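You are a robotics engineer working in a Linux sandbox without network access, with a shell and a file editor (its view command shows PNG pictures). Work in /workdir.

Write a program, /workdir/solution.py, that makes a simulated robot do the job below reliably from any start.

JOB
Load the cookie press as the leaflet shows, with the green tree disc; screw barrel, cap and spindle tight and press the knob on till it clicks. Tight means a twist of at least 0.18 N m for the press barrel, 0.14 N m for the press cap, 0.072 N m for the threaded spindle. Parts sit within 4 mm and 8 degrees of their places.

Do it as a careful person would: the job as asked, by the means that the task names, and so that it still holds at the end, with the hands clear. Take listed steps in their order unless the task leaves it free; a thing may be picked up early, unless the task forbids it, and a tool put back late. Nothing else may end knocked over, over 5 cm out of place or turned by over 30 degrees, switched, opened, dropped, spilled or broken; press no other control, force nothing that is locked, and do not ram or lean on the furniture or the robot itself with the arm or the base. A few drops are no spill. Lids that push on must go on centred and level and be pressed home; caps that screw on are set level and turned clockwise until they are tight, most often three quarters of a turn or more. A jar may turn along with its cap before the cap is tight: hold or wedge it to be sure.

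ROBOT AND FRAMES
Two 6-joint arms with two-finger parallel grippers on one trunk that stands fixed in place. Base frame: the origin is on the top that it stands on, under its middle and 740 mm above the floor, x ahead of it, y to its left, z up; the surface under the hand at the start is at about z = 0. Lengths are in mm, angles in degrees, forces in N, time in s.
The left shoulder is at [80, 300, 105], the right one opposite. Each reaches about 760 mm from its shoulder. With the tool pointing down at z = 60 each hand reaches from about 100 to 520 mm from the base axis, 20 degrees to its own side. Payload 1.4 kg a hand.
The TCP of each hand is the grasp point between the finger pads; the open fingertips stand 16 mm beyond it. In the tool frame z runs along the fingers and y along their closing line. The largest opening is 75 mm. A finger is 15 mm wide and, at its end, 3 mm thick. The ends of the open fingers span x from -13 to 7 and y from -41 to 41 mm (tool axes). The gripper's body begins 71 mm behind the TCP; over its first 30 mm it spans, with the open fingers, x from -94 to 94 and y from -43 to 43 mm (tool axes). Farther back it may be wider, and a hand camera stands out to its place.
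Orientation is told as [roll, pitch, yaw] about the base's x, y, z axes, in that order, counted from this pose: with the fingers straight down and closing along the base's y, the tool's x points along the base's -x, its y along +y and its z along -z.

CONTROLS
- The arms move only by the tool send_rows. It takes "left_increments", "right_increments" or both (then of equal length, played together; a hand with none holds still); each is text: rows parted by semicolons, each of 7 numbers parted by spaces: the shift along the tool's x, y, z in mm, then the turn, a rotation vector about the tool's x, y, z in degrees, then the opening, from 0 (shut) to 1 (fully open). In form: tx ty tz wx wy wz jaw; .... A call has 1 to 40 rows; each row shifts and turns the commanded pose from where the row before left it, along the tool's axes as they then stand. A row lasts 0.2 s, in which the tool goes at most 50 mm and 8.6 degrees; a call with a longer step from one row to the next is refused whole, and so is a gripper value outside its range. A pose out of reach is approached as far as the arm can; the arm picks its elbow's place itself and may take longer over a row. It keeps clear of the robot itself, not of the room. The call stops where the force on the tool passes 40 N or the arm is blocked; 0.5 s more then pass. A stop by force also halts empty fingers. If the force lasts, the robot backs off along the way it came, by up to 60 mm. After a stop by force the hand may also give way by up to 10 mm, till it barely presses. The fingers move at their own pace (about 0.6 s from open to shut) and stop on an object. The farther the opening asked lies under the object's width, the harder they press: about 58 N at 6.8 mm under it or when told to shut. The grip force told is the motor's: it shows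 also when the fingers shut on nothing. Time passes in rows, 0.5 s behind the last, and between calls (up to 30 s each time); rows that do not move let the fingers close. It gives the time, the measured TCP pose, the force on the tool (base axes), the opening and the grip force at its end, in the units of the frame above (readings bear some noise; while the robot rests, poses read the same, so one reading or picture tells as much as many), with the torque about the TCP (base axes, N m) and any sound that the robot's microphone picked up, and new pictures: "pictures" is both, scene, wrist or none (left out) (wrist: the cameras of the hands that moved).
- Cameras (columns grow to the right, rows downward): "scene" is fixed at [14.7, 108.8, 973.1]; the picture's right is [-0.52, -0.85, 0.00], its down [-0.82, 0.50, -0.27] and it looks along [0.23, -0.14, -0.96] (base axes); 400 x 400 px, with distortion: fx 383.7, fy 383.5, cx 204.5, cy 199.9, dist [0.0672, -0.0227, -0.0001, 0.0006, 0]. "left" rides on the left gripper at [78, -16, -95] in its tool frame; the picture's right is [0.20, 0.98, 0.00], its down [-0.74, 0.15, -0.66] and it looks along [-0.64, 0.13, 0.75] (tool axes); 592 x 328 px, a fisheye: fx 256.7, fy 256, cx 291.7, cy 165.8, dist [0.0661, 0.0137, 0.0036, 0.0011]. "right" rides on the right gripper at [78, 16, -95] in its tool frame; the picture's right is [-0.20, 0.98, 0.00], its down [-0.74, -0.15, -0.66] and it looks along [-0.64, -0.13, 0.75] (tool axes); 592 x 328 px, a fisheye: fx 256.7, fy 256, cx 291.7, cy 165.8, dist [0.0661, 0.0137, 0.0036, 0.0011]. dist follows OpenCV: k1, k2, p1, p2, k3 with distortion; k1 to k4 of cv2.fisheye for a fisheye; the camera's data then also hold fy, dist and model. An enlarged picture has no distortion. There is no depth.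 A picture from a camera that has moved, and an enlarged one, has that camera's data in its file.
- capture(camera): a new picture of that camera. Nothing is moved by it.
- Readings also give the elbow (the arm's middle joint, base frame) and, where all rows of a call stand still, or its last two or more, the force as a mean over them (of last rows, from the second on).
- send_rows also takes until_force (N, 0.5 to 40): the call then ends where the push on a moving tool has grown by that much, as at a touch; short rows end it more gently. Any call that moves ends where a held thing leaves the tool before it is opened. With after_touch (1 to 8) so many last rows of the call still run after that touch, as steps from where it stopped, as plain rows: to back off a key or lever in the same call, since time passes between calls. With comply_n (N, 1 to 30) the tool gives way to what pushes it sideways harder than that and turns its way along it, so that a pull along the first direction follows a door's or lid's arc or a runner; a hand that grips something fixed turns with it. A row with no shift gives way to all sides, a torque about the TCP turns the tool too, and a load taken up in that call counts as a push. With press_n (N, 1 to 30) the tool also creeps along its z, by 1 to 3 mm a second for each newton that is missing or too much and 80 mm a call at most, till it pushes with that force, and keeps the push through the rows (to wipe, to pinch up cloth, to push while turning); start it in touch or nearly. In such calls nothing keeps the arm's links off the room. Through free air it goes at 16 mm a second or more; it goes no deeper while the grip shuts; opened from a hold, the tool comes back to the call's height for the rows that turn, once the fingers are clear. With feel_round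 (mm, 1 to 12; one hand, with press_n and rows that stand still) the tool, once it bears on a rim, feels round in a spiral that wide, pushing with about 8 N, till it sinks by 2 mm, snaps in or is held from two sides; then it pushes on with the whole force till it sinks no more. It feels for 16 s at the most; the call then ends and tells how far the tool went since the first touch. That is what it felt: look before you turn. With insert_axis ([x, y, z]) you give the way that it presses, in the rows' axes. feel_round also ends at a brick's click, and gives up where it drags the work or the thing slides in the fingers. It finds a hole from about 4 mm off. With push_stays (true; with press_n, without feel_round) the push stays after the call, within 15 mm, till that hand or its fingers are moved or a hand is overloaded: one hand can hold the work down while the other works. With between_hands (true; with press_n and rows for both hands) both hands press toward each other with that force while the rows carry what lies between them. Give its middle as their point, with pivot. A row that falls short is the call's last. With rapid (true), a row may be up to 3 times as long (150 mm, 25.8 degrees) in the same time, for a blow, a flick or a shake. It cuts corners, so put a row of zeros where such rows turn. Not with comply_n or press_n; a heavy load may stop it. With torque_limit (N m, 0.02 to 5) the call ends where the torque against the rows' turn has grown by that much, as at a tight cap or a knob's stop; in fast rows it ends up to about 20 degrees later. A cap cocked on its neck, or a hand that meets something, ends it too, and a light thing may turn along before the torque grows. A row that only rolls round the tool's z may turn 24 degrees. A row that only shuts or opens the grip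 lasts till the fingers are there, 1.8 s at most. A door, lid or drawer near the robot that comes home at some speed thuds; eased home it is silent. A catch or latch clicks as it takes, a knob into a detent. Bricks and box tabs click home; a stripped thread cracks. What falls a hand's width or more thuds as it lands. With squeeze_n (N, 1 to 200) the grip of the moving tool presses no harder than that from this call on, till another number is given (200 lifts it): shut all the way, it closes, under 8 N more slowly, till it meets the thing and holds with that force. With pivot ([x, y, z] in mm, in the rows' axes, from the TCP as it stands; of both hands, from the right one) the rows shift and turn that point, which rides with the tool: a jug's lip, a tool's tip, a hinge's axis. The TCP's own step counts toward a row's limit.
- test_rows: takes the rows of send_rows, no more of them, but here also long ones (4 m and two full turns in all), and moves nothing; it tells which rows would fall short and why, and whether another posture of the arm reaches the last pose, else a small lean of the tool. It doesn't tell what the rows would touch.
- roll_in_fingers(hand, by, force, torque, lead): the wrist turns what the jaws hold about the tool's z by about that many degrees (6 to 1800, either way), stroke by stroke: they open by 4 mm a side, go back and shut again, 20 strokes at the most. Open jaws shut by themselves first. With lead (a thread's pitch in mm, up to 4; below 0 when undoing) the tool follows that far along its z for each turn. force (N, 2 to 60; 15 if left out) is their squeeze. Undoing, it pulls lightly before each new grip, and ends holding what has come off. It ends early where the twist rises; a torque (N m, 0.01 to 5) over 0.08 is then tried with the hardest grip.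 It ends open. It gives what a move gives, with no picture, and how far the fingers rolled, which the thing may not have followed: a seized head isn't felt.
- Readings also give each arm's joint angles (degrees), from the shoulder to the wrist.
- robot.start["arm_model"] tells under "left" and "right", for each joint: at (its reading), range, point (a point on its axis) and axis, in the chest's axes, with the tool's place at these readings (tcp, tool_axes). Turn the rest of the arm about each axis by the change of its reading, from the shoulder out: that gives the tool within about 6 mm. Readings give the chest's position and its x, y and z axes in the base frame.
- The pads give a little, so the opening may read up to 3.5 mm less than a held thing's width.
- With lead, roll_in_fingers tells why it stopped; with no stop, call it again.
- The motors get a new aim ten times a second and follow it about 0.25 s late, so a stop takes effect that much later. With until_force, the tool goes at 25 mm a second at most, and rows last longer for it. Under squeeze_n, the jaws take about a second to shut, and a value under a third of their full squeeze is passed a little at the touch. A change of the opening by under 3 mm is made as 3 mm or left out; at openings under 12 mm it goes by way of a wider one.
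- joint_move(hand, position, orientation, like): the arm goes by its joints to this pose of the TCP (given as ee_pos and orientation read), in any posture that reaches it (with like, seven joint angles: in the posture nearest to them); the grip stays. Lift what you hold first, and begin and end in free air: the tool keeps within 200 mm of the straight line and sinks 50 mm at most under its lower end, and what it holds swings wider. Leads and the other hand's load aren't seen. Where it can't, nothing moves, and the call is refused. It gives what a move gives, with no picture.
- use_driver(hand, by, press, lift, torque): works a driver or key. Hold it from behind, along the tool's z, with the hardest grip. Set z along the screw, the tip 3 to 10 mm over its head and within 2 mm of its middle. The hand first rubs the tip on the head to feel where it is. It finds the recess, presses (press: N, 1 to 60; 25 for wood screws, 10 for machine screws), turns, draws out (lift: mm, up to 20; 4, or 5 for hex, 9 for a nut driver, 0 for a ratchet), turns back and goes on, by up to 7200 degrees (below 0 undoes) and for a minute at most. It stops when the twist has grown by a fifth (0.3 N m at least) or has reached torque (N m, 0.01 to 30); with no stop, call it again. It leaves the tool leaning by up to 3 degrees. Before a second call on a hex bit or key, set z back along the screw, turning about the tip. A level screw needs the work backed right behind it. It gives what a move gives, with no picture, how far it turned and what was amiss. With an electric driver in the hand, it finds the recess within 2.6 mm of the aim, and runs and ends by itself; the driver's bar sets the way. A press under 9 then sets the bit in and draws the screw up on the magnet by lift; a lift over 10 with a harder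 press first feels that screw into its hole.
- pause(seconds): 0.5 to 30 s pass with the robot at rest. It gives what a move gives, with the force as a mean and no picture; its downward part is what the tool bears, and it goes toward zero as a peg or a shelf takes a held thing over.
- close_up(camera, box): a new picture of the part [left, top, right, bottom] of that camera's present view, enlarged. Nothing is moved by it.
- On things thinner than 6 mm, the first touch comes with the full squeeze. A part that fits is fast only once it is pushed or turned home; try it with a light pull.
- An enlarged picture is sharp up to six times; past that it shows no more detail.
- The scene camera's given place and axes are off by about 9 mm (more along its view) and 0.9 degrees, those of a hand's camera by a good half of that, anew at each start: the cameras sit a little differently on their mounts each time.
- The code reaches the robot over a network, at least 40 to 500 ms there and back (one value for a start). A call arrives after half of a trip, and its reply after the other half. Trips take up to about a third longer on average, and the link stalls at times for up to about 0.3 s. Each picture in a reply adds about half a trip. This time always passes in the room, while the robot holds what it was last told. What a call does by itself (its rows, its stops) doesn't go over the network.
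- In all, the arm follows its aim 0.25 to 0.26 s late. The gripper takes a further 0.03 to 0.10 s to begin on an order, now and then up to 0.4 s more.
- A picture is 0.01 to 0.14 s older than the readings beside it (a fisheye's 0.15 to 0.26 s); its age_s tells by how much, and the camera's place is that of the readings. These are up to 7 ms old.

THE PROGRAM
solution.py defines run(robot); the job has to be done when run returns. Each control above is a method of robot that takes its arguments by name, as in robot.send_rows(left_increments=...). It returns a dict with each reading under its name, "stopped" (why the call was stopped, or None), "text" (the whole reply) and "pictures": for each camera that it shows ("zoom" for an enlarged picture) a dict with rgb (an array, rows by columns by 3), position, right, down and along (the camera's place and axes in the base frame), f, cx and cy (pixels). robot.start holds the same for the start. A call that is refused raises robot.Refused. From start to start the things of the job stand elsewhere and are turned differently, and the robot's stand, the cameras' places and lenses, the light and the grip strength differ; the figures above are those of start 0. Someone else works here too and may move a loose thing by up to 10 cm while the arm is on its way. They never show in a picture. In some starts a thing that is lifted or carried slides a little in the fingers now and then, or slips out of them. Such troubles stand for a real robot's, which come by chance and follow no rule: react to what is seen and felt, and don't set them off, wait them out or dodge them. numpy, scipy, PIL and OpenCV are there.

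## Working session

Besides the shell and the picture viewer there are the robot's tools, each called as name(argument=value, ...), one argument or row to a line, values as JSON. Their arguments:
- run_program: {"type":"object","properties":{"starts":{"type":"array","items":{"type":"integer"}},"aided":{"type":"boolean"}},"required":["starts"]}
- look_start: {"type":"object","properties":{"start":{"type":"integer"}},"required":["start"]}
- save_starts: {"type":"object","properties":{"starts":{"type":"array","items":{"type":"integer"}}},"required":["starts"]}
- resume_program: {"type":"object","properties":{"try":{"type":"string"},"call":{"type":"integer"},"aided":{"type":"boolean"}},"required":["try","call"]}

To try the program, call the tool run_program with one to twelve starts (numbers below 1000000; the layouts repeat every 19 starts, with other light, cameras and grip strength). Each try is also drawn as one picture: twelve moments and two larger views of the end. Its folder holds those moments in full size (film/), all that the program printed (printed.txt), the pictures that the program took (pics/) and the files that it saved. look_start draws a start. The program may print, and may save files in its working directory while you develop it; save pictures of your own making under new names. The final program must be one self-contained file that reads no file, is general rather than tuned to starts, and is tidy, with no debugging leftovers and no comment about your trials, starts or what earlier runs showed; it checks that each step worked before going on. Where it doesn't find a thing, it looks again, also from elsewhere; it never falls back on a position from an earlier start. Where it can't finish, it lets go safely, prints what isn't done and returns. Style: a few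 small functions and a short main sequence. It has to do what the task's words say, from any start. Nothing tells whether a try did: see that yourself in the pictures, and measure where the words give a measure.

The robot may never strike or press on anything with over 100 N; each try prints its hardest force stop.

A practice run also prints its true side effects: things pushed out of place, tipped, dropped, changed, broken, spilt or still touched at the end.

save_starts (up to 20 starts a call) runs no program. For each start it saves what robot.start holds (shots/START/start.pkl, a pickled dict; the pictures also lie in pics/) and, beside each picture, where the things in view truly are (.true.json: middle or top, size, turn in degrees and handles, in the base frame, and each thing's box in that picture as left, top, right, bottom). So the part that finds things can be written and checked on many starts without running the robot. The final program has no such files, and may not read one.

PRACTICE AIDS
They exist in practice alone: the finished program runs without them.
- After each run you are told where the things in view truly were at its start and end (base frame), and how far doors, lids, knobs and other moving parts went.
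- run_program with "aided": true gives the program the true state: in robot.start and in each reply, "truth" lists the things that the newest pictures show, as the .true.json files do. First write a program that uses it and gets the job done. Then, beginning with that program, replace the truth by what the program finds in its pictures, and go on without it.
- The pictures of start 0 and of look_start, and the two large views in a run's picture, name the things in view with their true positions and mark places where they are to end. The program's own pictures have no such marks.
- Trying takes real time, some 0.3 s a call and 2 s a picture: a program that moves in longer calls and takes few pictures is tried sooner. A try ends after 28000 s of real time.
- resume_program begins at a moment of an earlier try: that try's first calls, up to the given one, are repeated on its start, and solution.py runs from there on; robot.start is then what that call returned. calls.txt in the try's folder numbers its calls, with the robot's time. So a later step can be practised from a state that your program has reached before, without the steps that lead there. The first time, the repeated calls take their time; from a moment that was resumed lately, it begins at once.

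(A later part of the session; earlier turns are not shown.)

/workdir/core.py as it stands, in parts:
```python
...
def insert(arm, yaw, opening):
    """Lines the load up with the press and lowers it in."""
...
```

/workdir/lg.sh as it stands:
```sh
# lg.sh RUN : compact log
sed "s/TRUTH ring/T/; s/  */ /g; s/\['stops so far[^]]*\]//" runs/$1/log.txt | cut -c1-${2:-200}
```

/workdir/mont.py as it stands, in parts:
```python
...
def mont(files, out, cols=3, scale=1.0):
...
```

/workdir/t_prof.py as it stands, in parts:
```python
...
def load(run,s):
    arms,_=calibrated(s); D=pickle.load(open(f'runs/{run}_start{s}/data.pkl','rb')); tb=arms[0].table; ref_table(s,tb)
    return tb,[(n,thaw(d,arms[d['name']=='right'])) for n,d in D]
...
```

```bash
cd /workdir; ls runs/024_start9/*.jpg | head -40; ls runs/004_start2 pics | head -60; cat shots/9/*.true.json | head -c 100; python - <<'E'
import json,glob
for n in range(19):
    f=sorted(glob.glob(f'/workdir/shots/{n}/**/*scene*.true.json',recursive=True))[0]
    t=json.load(open(f))
    t=t if isinstance(t,list) else t.get('things',t)
    for x in t:
        if 'barrel' in x['name']: print(n,x)
E
```

```text
runs/024_start9/f039_001_disc.jpg
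runs/024_start9/f046_002_disc.jpg
runs/024_start9/f048_003_disc.jpg
runs/024_start9/f048_004_ring.jpg
runs/024_start9/f053_005_disc.jpg
runs/024_start9/f053_006_ring.jpg
runs/024_start9/f058_007_disc.jpg
runs/024_start9/f058_008_ring.jpg
runs/024_start9/f064_009_disc.jpg
runs/024_start9/f064_010_ring.jpg
runs/024_start9/f070_011_disc.jpg
runs/024_start9/f070_012_ring.jpg
runs/024_start9/f073_013_ring.jpg
runs/024_start9/f075_014_barrel.jpg
runs/024_start9/f080_015_barrel.jpg
runs/024_start9/f082_016_barrel.jpg
runs/024_start9/f082_017_ring.jpg
runs/024_start9/f088_018_barrel.jpg
runs/024_start9/f088_019_ring.jpg
runs/024_start9/f094_020_barrel.jpg
runs/024_start9/f094_021_ring.jpg
runs/024_start9/f098_022_barrel.jpg
runs/024_start9/f098_023_ring.jpg
runs/024_start9/f102_024_barrel.jpg
runs/024_start9/f102_025_ring.jpg
runs/024_start9/f104_026_barrel.jpg
runs/024_start9/f104_027_ring.jpg
runs/024_start9/f107_028_ring.jpg
runs/024_start9/f107_029_barrel.jpg
runs/024_start9/f112_030_barrel.jpg
runs/024_start9/f112_031_ring.jpg
runs/024_start9/f127_032_barrel.jpg
runs/024_start9/f127_033_ring.jpg
runs/024_start9/f141_034_barrel.jpg
runs/024_start9/f141_035_ring.jpg
runs/024_start9/f158_036_barrel.jpg
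runs/024_start9/f158_037_ring.jpg
runs/024_start9/f171_038_barrel.jpg
runs/024_start9/f171_039_ring.jpg
runs/024_start9/f184_040_barrel.jpg
pics:

runs/004_start2:
calls.txt
film
film.png
log.pkl
pics
printed.txt
solution.py
0 {'name': 'press barrel', 'centre': [382.0, 75.0, 24.0], 'size': [47.0, 47.0, 105.0], 'yaw': 2.0, 'tilt': 90, 'foot_top_z': [-9.0, 57.0], 'box': [122, 161, 165, 197]}
1 {'name': 'press barrel', 'centre': [339.0, -31.0, 31.0], 'size': [47.0, 47.0, 105.0], 'yaw': 178.0, 'tilt': 90, 'foot_top_z': [3.0, 60.0], 'box': [166, 212, 205, 244]}
2 {'name': 'press barrel', 'centre': [351.0, 135.0, 32.0], 'size': [47.0, 47.0, 105.0], 'yaw': 89.0, 'tilt': 90, 'foot_top_z': [8.0, 55.0], 'box': [176, 200, 209, 225]}
3 {'name': 'press barrel', 'centre': [329.0, 90.0, 32.0], 'size': [47.0, 47.0, 105.0], 'yaw': 157.0, 'tilt': 90, 'foot_top_z': [8.0, 56.0], 'box': [65, 265, 135, 316]}
4 {'name': 'press barrel', 'centre': [392.0, 64.0, 24.0], 'size': [47.0, 47.0, 105.0], 'yaw': 65.0, 'tilt': 90, 'foot_top_z': [0.0, 47.0], 'box': [217, 205, 230, 228]}
5 {'name': 'press barrel', 'centre': [324.0, 190.0, 32.0], 'size': [47.0, 47.0, 105.0], 'yaw': 111.0, 'tilt': 90, 'foot_top_z': [7.0, 56.0], 'box': [174, 167, 212, 211]}
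6 {'name': 'press barrel', 'centre': [303.0, 141.0, 32.0], 'size': [47.0, 47.0, 105.0], 'yaw': 155.0, 'tilt': 90, 'foot_top_z': [8.0, 55.0], 'box': [85, 278, 148, 320]}
7 {'name': 'press barrel', 'centre': [381.0, 41.0, 31.0], 'size': [47.0, 47.0, 105.0], 'yaw': 95.0, 'tilt': 98, 'foot_top_z': [-9.0, 71.0], 'box': [77, 228, 138, 258]}
8 {'name': 'press barrel', 'centre': [361.0, 121.0, 31.0], 'size': [47.0, 47.0, 105.0], 'yaw': 117.0, 'tilt': 90, 'foot_top_z': [3.0, 60.0], 'box': [183, 181, 214, 219]}
9 {'name': 'press barrel', 'centre': [267.0, 150.0, 32.0], 'size': [47.0, 47.0, 105.0], 'yaw': 123.0, 'tilt': 90, 'foot_top_z': [8.0, 55.0], 'box': [109, 178, 156, 231]}
10 {'name': 'press barrel', 'centre': [350.0, 79.0, 32.0], 'size': [47.0, 47.0, 105.0], 'yaw': -127.0, 'tilt': 90, 'foot_top_z': [8.0, 55.0], 'box': [96, 222, 127, 280]}
11 {'name': 'press barrel', 'centre': [398.0, 26.0, 24.0], 'size': [47.0, 47.0, 105.0], 'yaw': -23.0, 'tilt': 90, 'foot_top_z': [-4.0, 52.0], 'box': [164, 222, 188, 237]}
12 {'name': 'press barrel', 'centre': [272.0, 100.0, 32.0], 'size': [47.0, 47.0, 105.0], 'yaw': 79.0, 'tilt': 90, 'foot_top_z': [8.0, 55.0], 'box': [145, 236, 187, 276]}
13 {'name': 'press barrel', 'centre': [342.0, 114.0, 32.0], 'size': [47.0, 47.0, 105.0], 'yaw': 93.0, 'tilt': 90, 'foot_top_z': [8.0, 55.0], 'box': [123, 143, 163, 193]}
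14 {'name': 'press barrel', 'centre': [249.0, 183.0, 32.0], 'size': [47.0, 47.0, 105.0], 'yaw': -86.0, 'tilt': 90, 'foot_top_z': [8.0, 55.0], 'box': [126, 196, 169, 226]}
15 {'name': 'press barrel', 'centre': [335.0, 46.0, 31.0], 'size': [47.0, 47.0, 105.0], 'yaw': 154.0, 'tilt': 90, 'foot_top_z': [3.0, 60.0], 'box': [173, 213, 200, 233]}
16 {'name': 'press barrel', 'centre': [312.0, 117.0, 32.0], 'size': [47.0, 47.0, 105.0], 'yaw': 146.0, 'tilt': 90, 'foot_top_z': [8.0, 55.0], 'box': [165, 249, 187, 268]}
17 {'name': 'press barrel', 'centre': [242.0, 142.0, 32.0], 'size': [47.0, 47.0, 105.0], 'yaw': 116.0, 'tilt': 90, 'foot_top_z': [8.0, 55.0], 'box': [171, 198, 191, 222]}
18 {'name': 'press barrel', 'centre': [305.0, -1.0, 30.0], 'size': [47.0, 47.0, 105.0], 'yaw': -160.0, 'tilt': 98, 'foot_top_z': [-3.0, 63.0], 'box': [177, 216, 205, 230]}cat: 'shots/9/*.true.json': No such file or directory
```

```bash
cd /workdir
ls runs/001* runs/002* runs/003* runs/004_start2/pics | head -120; ls tmp | head -80
```

```text
runs/002_start0:
calls.txt
film
film.png
pics
printed.txt
solution.py

runs/003_start0:
calls.txt
film
film.png
log.pkl
pics
printed.txt
solution.py

runs/004_start2/pics:
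000_left.json
000_left.png
000_right.json
000_right.png
000_scene.json
000_scene.png
006_right.json
006_right.png
007_zoom.json
007_zoom.png
011_right.json
011_right.png
012_zoom.json
012_zoom.png
015_right.json
015_right.png
017_zoom.json
017_zoom.png
020_right.json
020_right.png
021_zoom.json
021_zoom.png
025_right.json
025_right.png
026_zoom.json
026_zoom.png
030_right.json
030_right.png
031_zoom.json
031_zoom.png
034_right.json
034_right.png
036_zoom.json
036_zoom.png
039_right.json
039_right.png
040_zoom.json
040_zoom.png
044_right.json
044_right.png
045_zoom.json
045_zoom.png
046_zoom.json
046_zoom.png
047_zoom.json
047_zoom.png
053_left.json
053_left.png
054_zoom.json
054_zoom.png
058_left.json
058_left.png
059_zoom.json
059_zoom.png
063_left.json
063_left.png
064_zoom.json
064_zoom.png
067_left.json
067_left.png
069_zoom.json
069_zoom.png
072_left.json
072_left.png
073_zoom.json
073_zoom.png
077_right.json
077_right.png
077_scene.json
077_scene.png
078_zoom.json
078_zoom.png
079_left.json
079_left.png
079_scene.json
079_scene.png
080_zoom.json
080_zoom.png
a.png
a.txt
b.png
b.txt
c.png
fake_start0
fake_start1
fake_start10
fake_start11
fake_start12
fake_start13
fake_start14
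fake_start15
fake_start16
fake_start17
fake_start18
fake_start2
fake_start3
fake_start4
fake_start5
fake_start6
fake_start7
fake_start8
fake_start9
m.png
m0.png
m10.png
o1
o2
table0.pkl
table1.pkl
table10.pkl
table11.pkl
table12.pkl
table13.pkl
table14.pkl
table15.pkl
table16.pkl
table17.pkl
table18.pkl
table2.pkl
table3.pkl
table4.pkl
table5.pkl
table6.pkl
table7.pkl
table8.pkl
table9.pkl
v.py
votes0.pkl
votes1.pkl
votes10.pkl
votes11.pkl
votes12.pkl
votes13.pkl
votes14.pkl
votes15.pkl
votes16.pkl
votes17.pkl
votes18.pkl
votes2.pkl
votes3.pkl
votes4.pkl
votes5.pkl
votes6.pkl
votes7.pkl
votes8.pkl
votes9.pklls: cannot access 'runs/001*': No such file or directory
```

```bash
cd /workdir; ls runs/024_start9/pics | head -60; ls runs/024_start2/pics | sed -n 1,70p | tr '\n' ' '; ls runs/024_start2/*barrel*.jpg runs/024_start11/*barrel*.jpg | tr '\n' ' '
```

```text
000_left.json
000_left.png
000_right.json
000_right.png
000_scene.json
000_scene.png
003_left.json
003_left.png
006_left.json
006_left.png
008_left.json
008_left.png
011_left.json
011_left.png
013_left.json
013_left.png
016_left.json
016_left.png
018_left.json
018_left.png
021_left.json
021_left.png
026_right.json
026_right.png
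029_right.json
029_right.png
031_right.json
031_right.png
034_right.json
034_right.png
036_right.json
036_right.png
039_right.json
039_right.png
041_right.json
041_right.png
044_right.json
044_right.png
049_zoom.json
049_zoom.png
058_zoom.json
058_zoom.png
060_zoom.json
060_zoom.png
066_zoom.json
066_zoom.png
072_zoom.json
072_zoom.png
079_zoom.json
079_zoom.png
086_zoom.json
086_zoom.png
089_zoom.json
089_zoom.png
092_zoom.json
092_zoom.png
098_zoom.json
098_zoom.png
100_zoom.json
100_zoom.png
000_left.json 000_left.png 000_right.json 000_right.png 000_scene.json 000_scene.png 003_left.json 003_left.png 006_left.json 006_left.png 008_left.json 008_left.png 011_left.json 011_left.png 013_left.json 013_left.png 016_left.json 016_left.png 018_left.json 018_left.png 021_left.json 021_left.png 026_right.json 026_right.png 029_right.json 029_right.png 031_right.json 031_right.png 034_right.json 034_right.png 036_right.json 036_right.png 039_right.json 039_right.png 041_right.json 041_right.png 044_right.json 044_right.png 048_zoom.json 048_zoom.png 054_zoom.json 054_zoom.png 056_zoom.json 056_zoom.png 063_zoom.json 063_zoom.png 067_zoom.json 067_zoom.png 069_zoom.json 069_zoom.png 071_zoom.json 071_zoom.png 075_zoom.json 075_zoom.png 079_zoom.json 079_zoom.png 082_zoom.json 082_zoom.png 089_zoom.json 089_zoom.png 092_zoom.json 092_zoom.png 099_left.json 099_left.png 101_left.json 101_left.png 103_left.json 103_left.png 107_left.json 107_left.png runs/024_start11/f054_008_barrel.jpg runs/024_start11/f059_009_barrel.jpg runs/024_start11/f062_010_barrel.jpg runs/024_start11/f069_012_barrel.jpg runs/024_start11/f073_014_barrel.jpg runs/024_start11/f079_016_barrel.jpg runs/024_start11/f082_018_barrel.jpg runs/024_start11/f084_020_barrel.jpg runs/024_start11/f087_023_barrel.jpg runs/024_start11/f090_024_barrel.jpg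 runs/024_start11/f103_026_barrel.jpg runs/024_start2/f064_014_barrel.jpg runs/024_start2/f066_015_barrel.jpg runs/024_start2/f072_016_barrel.jpg runs/024_start2/f075_017_barrel.jpg runs/024_start2/f115_019_barrel.jpg runs/024_start2/f121_021_barrel.jpg runs/024_start2/f125_023_barrel.jpg runs/024_start2/f129_025_barrel.jpg runs/024_start2/f134_027_barrel.jpg runs/024_start2/f136_029_barrel.jpg runs/024_start2/f139_032_barrel.jpg runs/024_start2/f143_033_barrel.jpg runs/024_start2/f158_035_barrel.jpg runs/024_start2/f171_037_barrel.jpg runs/024_start2/f184_039_barrel.jpg runs/024_start2/f197_041_barrel.jpg 
```

```bash
cd /workdir/runs/004_start2/pics; python ../../../mont.py ../../../tmp/m.png 5 0.5 *_zoom.png
```

```text
(no output)
```

View /workdir/tmp/m.png

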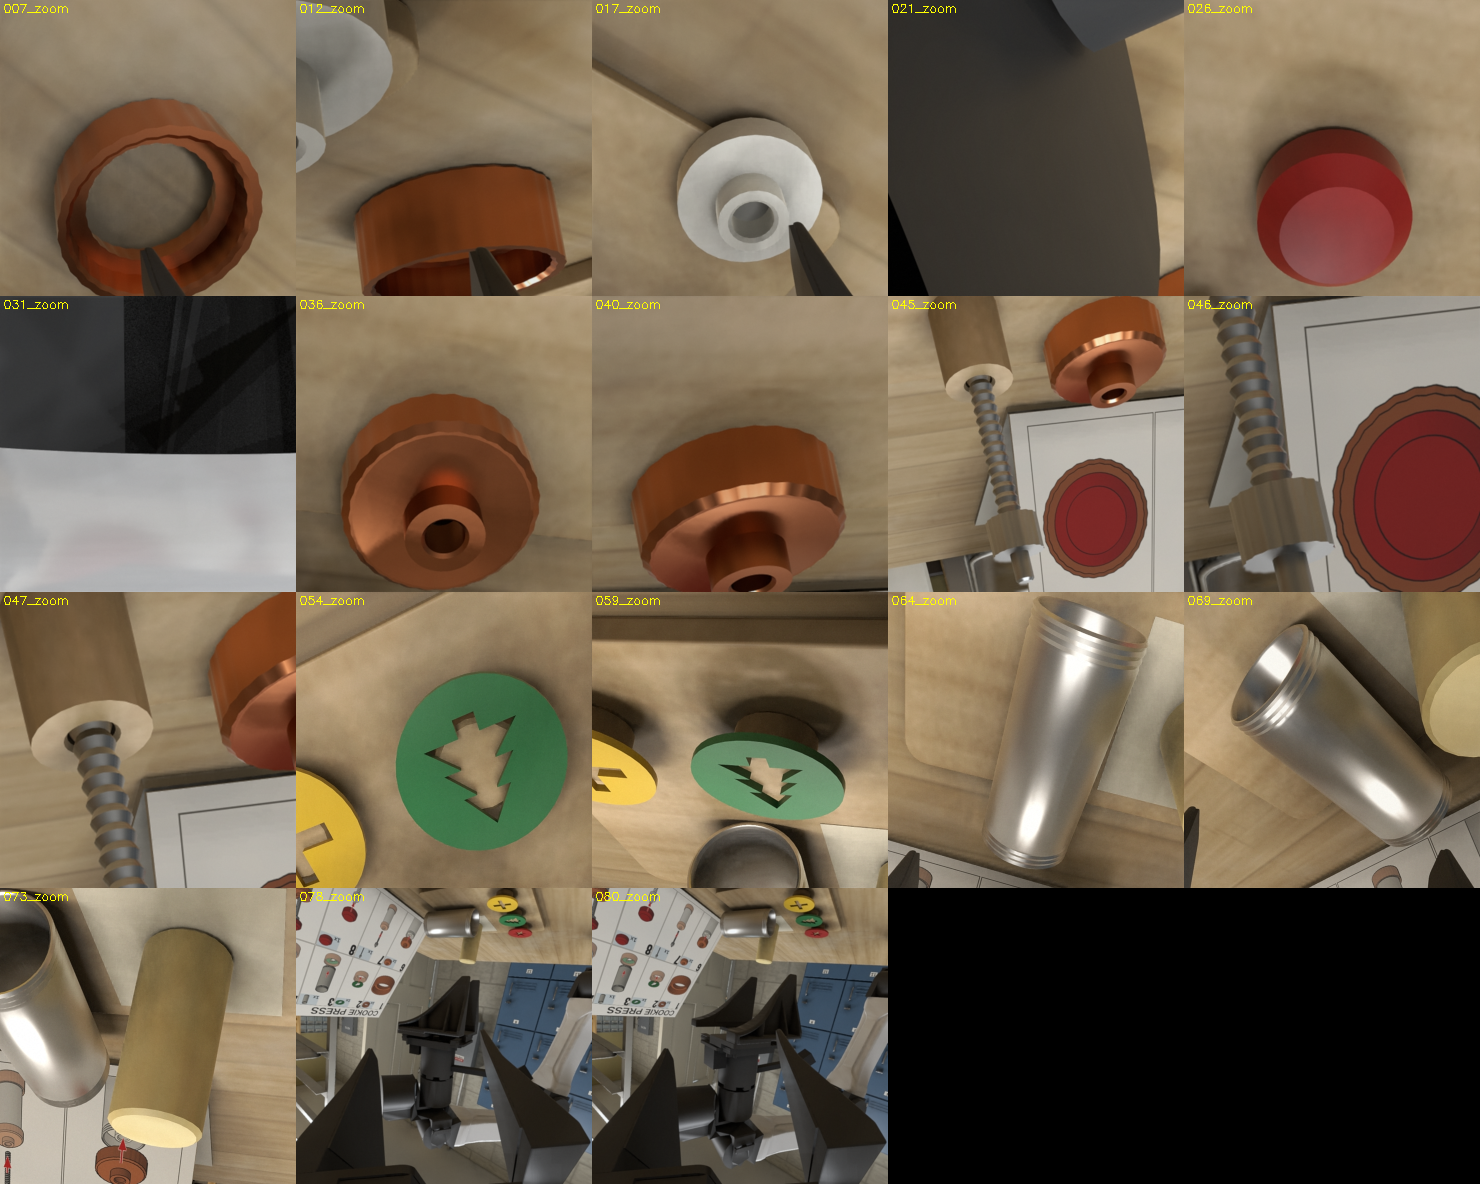

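```bash
cd /workdir/runs; python - <<'E'
import sys; sys.path.insert(0,'/workdir')
from mont import mont
mont(['004_start2/pics/064_zoom.png','004_start2/pics/069_zoom.png'],'/workdir/tmp/m.png',2,1.3)
E
ls 002_start0/pics 003_start0/pics | tr '\n' ' '
```

```text
002_start0/pics: 000_left.json 000_left.png 000_right.json 000_right.png 000_scene.json 000_scene.png 001_zoom.json 001_zoom.png 002_zoom.json 002_zoom.png 003_zoom.json 003_zoom.png 004_zoom.json 004_zoom.png 005_zoom.json 005_zoom.png 006_zoom.json 006_zoom.png 007_zoom.json 007_zoom.png 008_zoom.json 008_zoom.png 009_zoom.json 009_zoom.png  003_start0/pics: 000_left.json 000_left.png 000_right.json 000_right.png 000_scene.json 000_scene.png 016_right.json 016_right.png 018_right.json 018_right.png 019_right.json 019_right.png 020_zoom.json 020_zoom.png 021_zoom.json 021_zoom.png 023_right.json 023_right.png 024_right.json 024_right.png 025_right.json 025_right.png 028_left.json 028_left.png 029_left.json 029_left.png 031_left.json 031_left.png 031_scene.json 031_scene.png 
```

View /workdir/tmp/m.png

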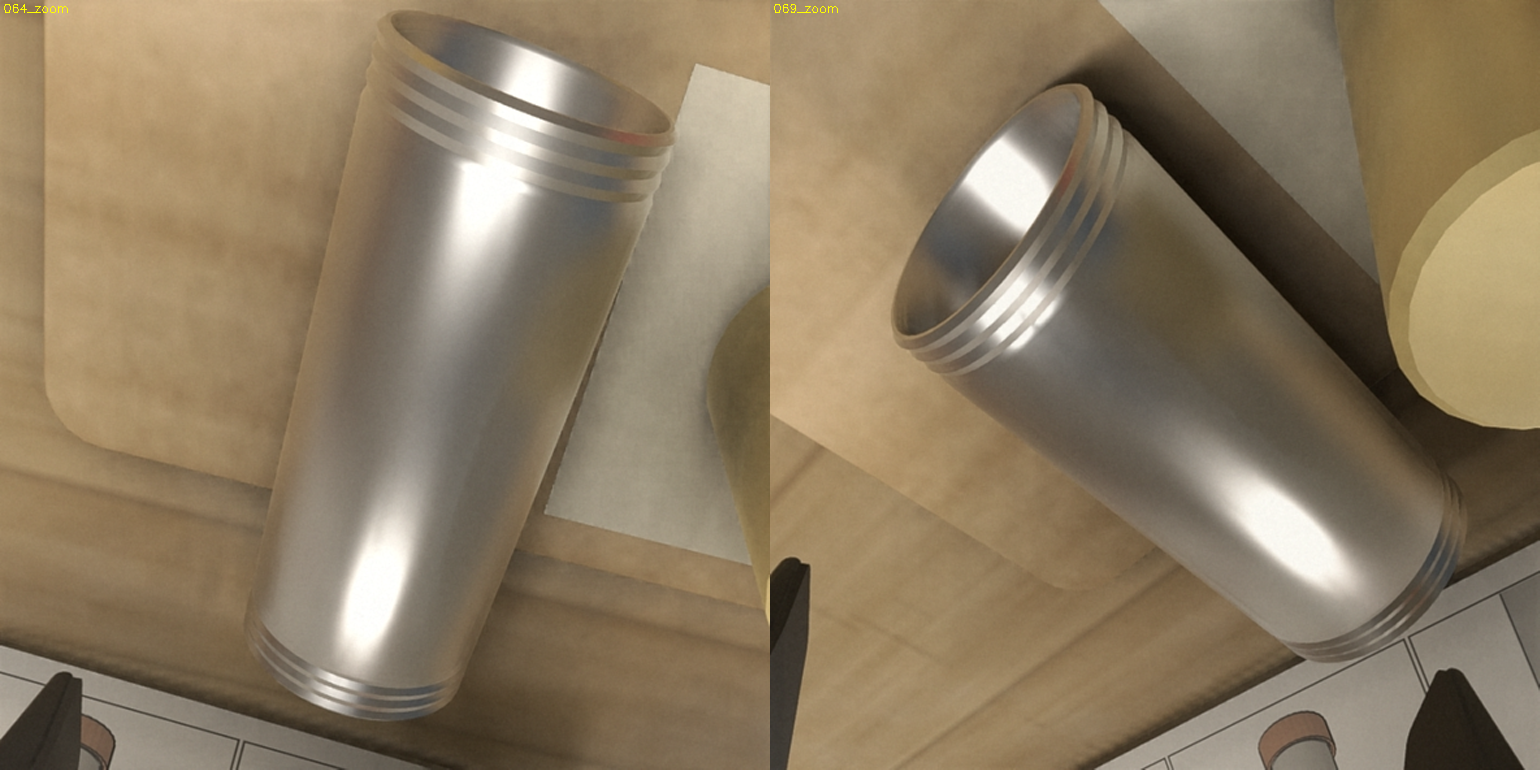

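```bash
cd /workdir/runs; python ../mont.py ../tmp/m.png 4 0.65 002_start0/pics/00[1-9]_zoom.png 003_start0/pics/02[01]_zoom.png
```

```text
(no output)
```

View /workdir/tmp/m.png

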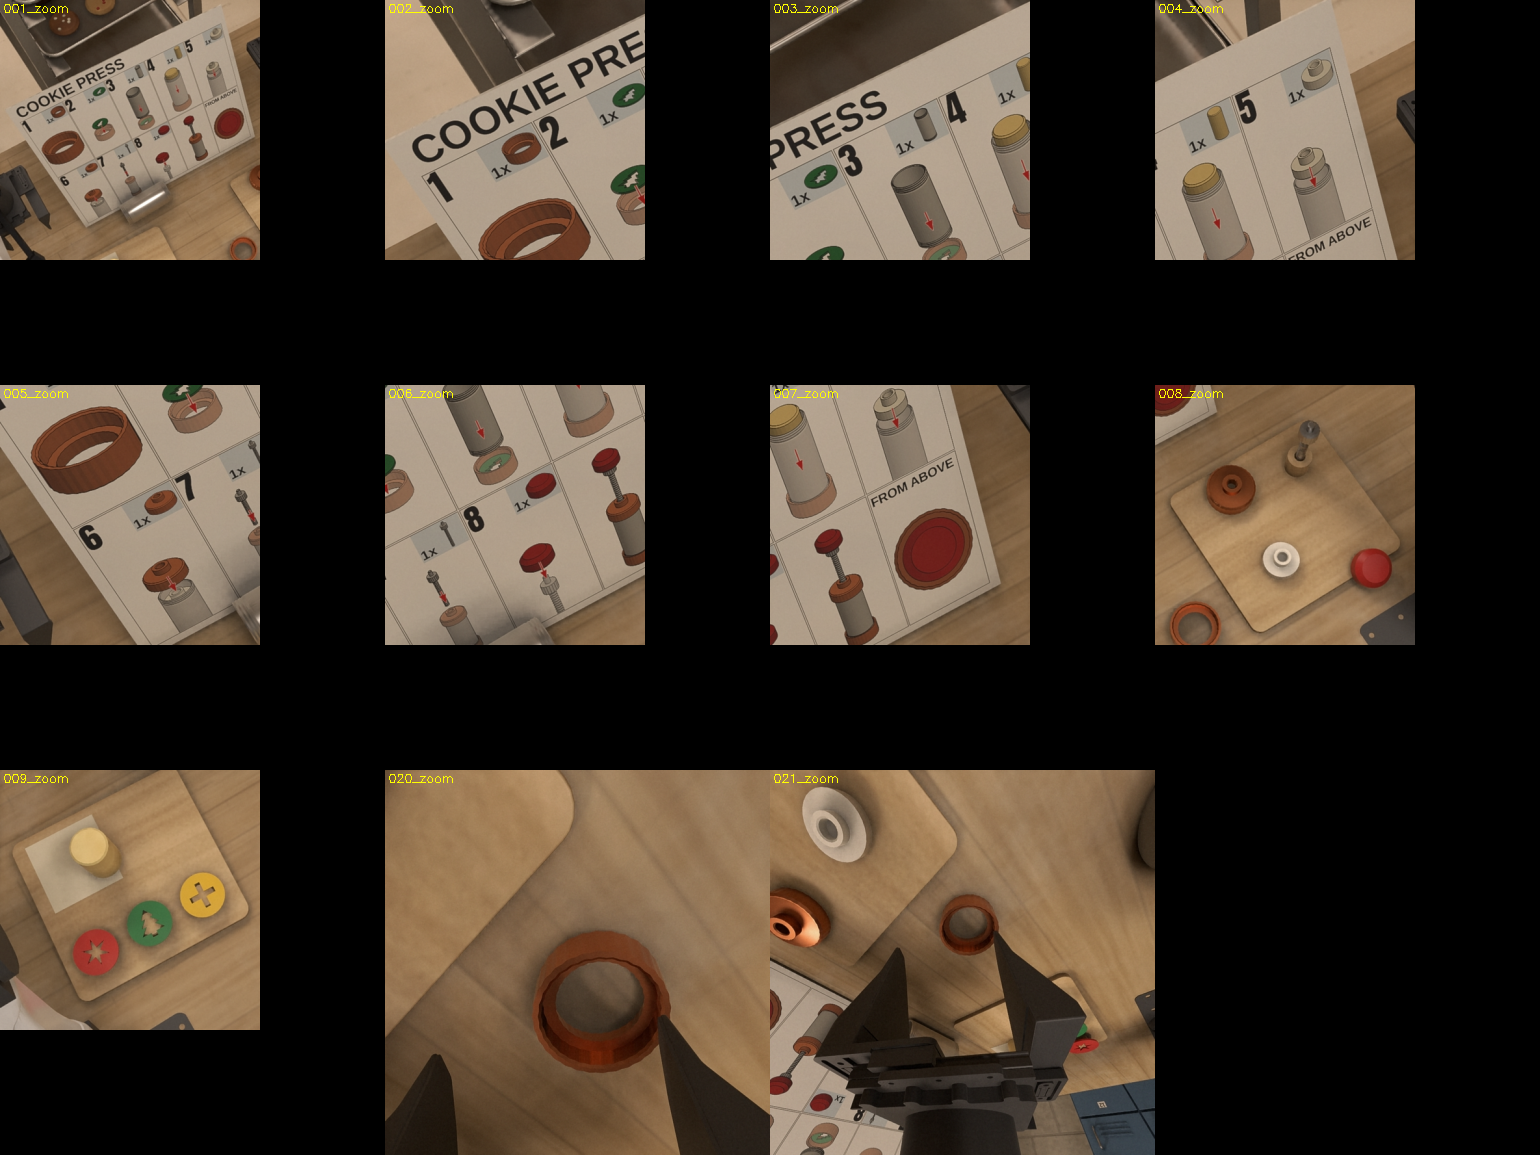

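```bash
cd /workdir/runs; grep -n "close_up" 024_start2/calls.txt | sed -n 8,24p | cut -c1-120; grep -n "close_up" 024_start11/calls.txt | sed -n 5,14p | cut -c1-120; sh ../lg.sh ../runs/024_start2 2>/dev/null; cd ..; sh lg.sh 024_start2 170 | grep -v "^ #" | sed -n '/BARREL/,/put_in 11/p'; sh lg.sh 024_start11 170 | grep -v "^ #" | sed -n '/BARREL/,/astray/p'; ls runs/024_start2/pics | grep zoom.png | head -24 | tr '\n' ' '; ls runs/024_start11/pics | grep zoom.png | head -16 | tr '\n' ' '
```

```text
61:61 123.7 s close_up
64:64 134.6 s close_up
66:66 138.3 s close_up
72:72 147.8 s close_up
75:75 154.7 s close_up
115:115 254.0 s close_up
121:121 262.3 s close_up
125:125 267.2 s close_up
129:129 271.9 s close_up
134:134 277.8 s close_up
136:136 280.9 s close_up
139:139 285.6 s close_up
143:143 299.1 s close_up
158:158 324.7 s close_up
171:171 346.9 s close_up
184:184 369.1 s close_up
197:197 391.4 s close_up
51:51 125.1 s close_up
54:54 134.9 s close_up
59:59 144.5 s close_up
62:62 153.3 s close_up
69:69 163.3 s close_up
73:73 168.4 s close_up
79:79 176.0 s close_up
82:82 179.7 s close_up
84:84 182.9 s close_up
87:87 187.5 s close_up
>> assemble 61 BARREL cpu 33
<< stance right score 13.3 pitch -55
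 fit f064_014_barrel [0.33, 0.33] at [409. 123.7 32.7] moved [5.7 8.5 2.1] tilt 89.0 by 0.6 | T [351. 140. 31.] t90 y85
<< stance right score 8.5 pitch -55
 fit f066_015_barrel [0.35, 0.35] at [408.7 124.7 31.3] moved [-0.3 0.7 -1.1] tilt 88.8 by 0.4 | T [351. 140. 31.] t90 y85
 fit f072_016_barrel [0.41, 0.41] at [410.7 124.5 79.5] moved [3.6 0.6 0. ] tilt 89.9 by 1.3 | T [351. 141. 77.] t90 y85
>> put_in 72 barrel
 fit f075_017_barrel [0.4, 0.37] at [310.3 -85.8 44.2] moved [ 0.1 0.1 -0.4] tilt 0.5 by 0.2 | T [316. -75. 98.] t1 y-26
 fit f075_018_ring FAILED [0.2, 0.2] at [232.4 -40.3 3.4] moved [0. 0. 0.] tilt 0.0 by 0.0 | T [235. -29. 11.] t0 y-80
!! barrel: the press is not where it should be
>> search 77 press
<< find cross disc 0.16
<< find star disc 0.20
<< find knob 0.18
<< find cap 0.23
<< find ring 0.12
<< find dough 0.28
<< find piston 0.17
<< find spindle 0.28
<< chart disc [232. -40. 15.] t0 cross disc [235. 88. 26.] t1 star disc [239. 211. 24.] t1 knob [ 235. -223. 22.] t2 cap [ 346. -192. 23.] t2 ring [232. -40. 14.] t0 doug
>> put_in 113 barrel
>> assemble 51 BARREL cpu 39
<< stance right score 14.5 pitch -55
 fit f054_008_barrel [0.47, 0.32] at [415.6 61.1 24.5] moved [0.9 1.9 0.5] tilt 89.7 by 0.9 | T [398. 26. 24.] t90 y-23
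 fit f059_009_barrel [0.54, 0.55] at [415.2 61.7 74.1] moved [ 1.4 0.8 -0.7] tilt 90.0 by 0.7 | T [397. 25. 72.] t90 y-25
>> put_in 59 barrel
 fit f062_010_barrel [0.53, 0.53] at [278.8 -82.9 46.6] moved [-0.1 -0.1 -0.1] tilt 0.6 by 0.1 | T [286. -72. 96.] t179 y133
 fit f062_011_ring [0.29, 0.28] at [226.3 -6.2 6.3] moved [1.4 3. 2.3] tilt 0.1 by 0.1 | T [231. 2. 11.] t0 y-69
 fit f069_012_barrel [0.49, 0.43] at [227.4 -5.4 35.6] moved [ 0. 0. -0.] tilt 0.1 by 0.1 | T [ 2. 0. 86.] t179 y133
 fit f069_013_ring [0.32, 0.31] at [224.7 -5.8 4.8] moved [-1.6 0.3 -1.5] tilt 0.1 by 0.1 | T [231. 2. 11.] t0 y-69
<< astray [ 2.7 30.8 0.1] | T [ 2. 0. 86.] t179 y133
048_zoom.png 054_zoom.png 056_zoom.png 063_zoom.png 067_zoom.png 069_zoom.png 071_zoom.png 075_zoom.png 079_zoom.png 082_zoom.png 089_zoom.png 092_zoom.png 140_zoom.png 146_zoom.png 150_zoom.png 155_zoom.png 160_zoom.png 162_zoom.png 166_zoom.png 170_zoom.png 187_zoom.png 201_zoom.png 215_zoom.png 229_zoom.png 048_zoom.png 054_zoom.png 057_zoom.png 060_zoom.png 064_zoom.png 068_zoom.png 074_zoom.png 079_zoom.png 087_zoom.png 091_zoom.png 098_zoom.png 101_zoom.png 104_zoom.png 107_zoom.png 111_zoom.png 126_zoom.png 
```

```bash
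cd /workdir/runs; python ../mont.py ../tmp/m.png 2 1.2 024_start2/pics/089_zoom.png 024_start11/pics/074_zoom.png 024_start2/pics/092_zoom.png 024_start11/pics/079_zoom.png
```

```text
(no output)
```

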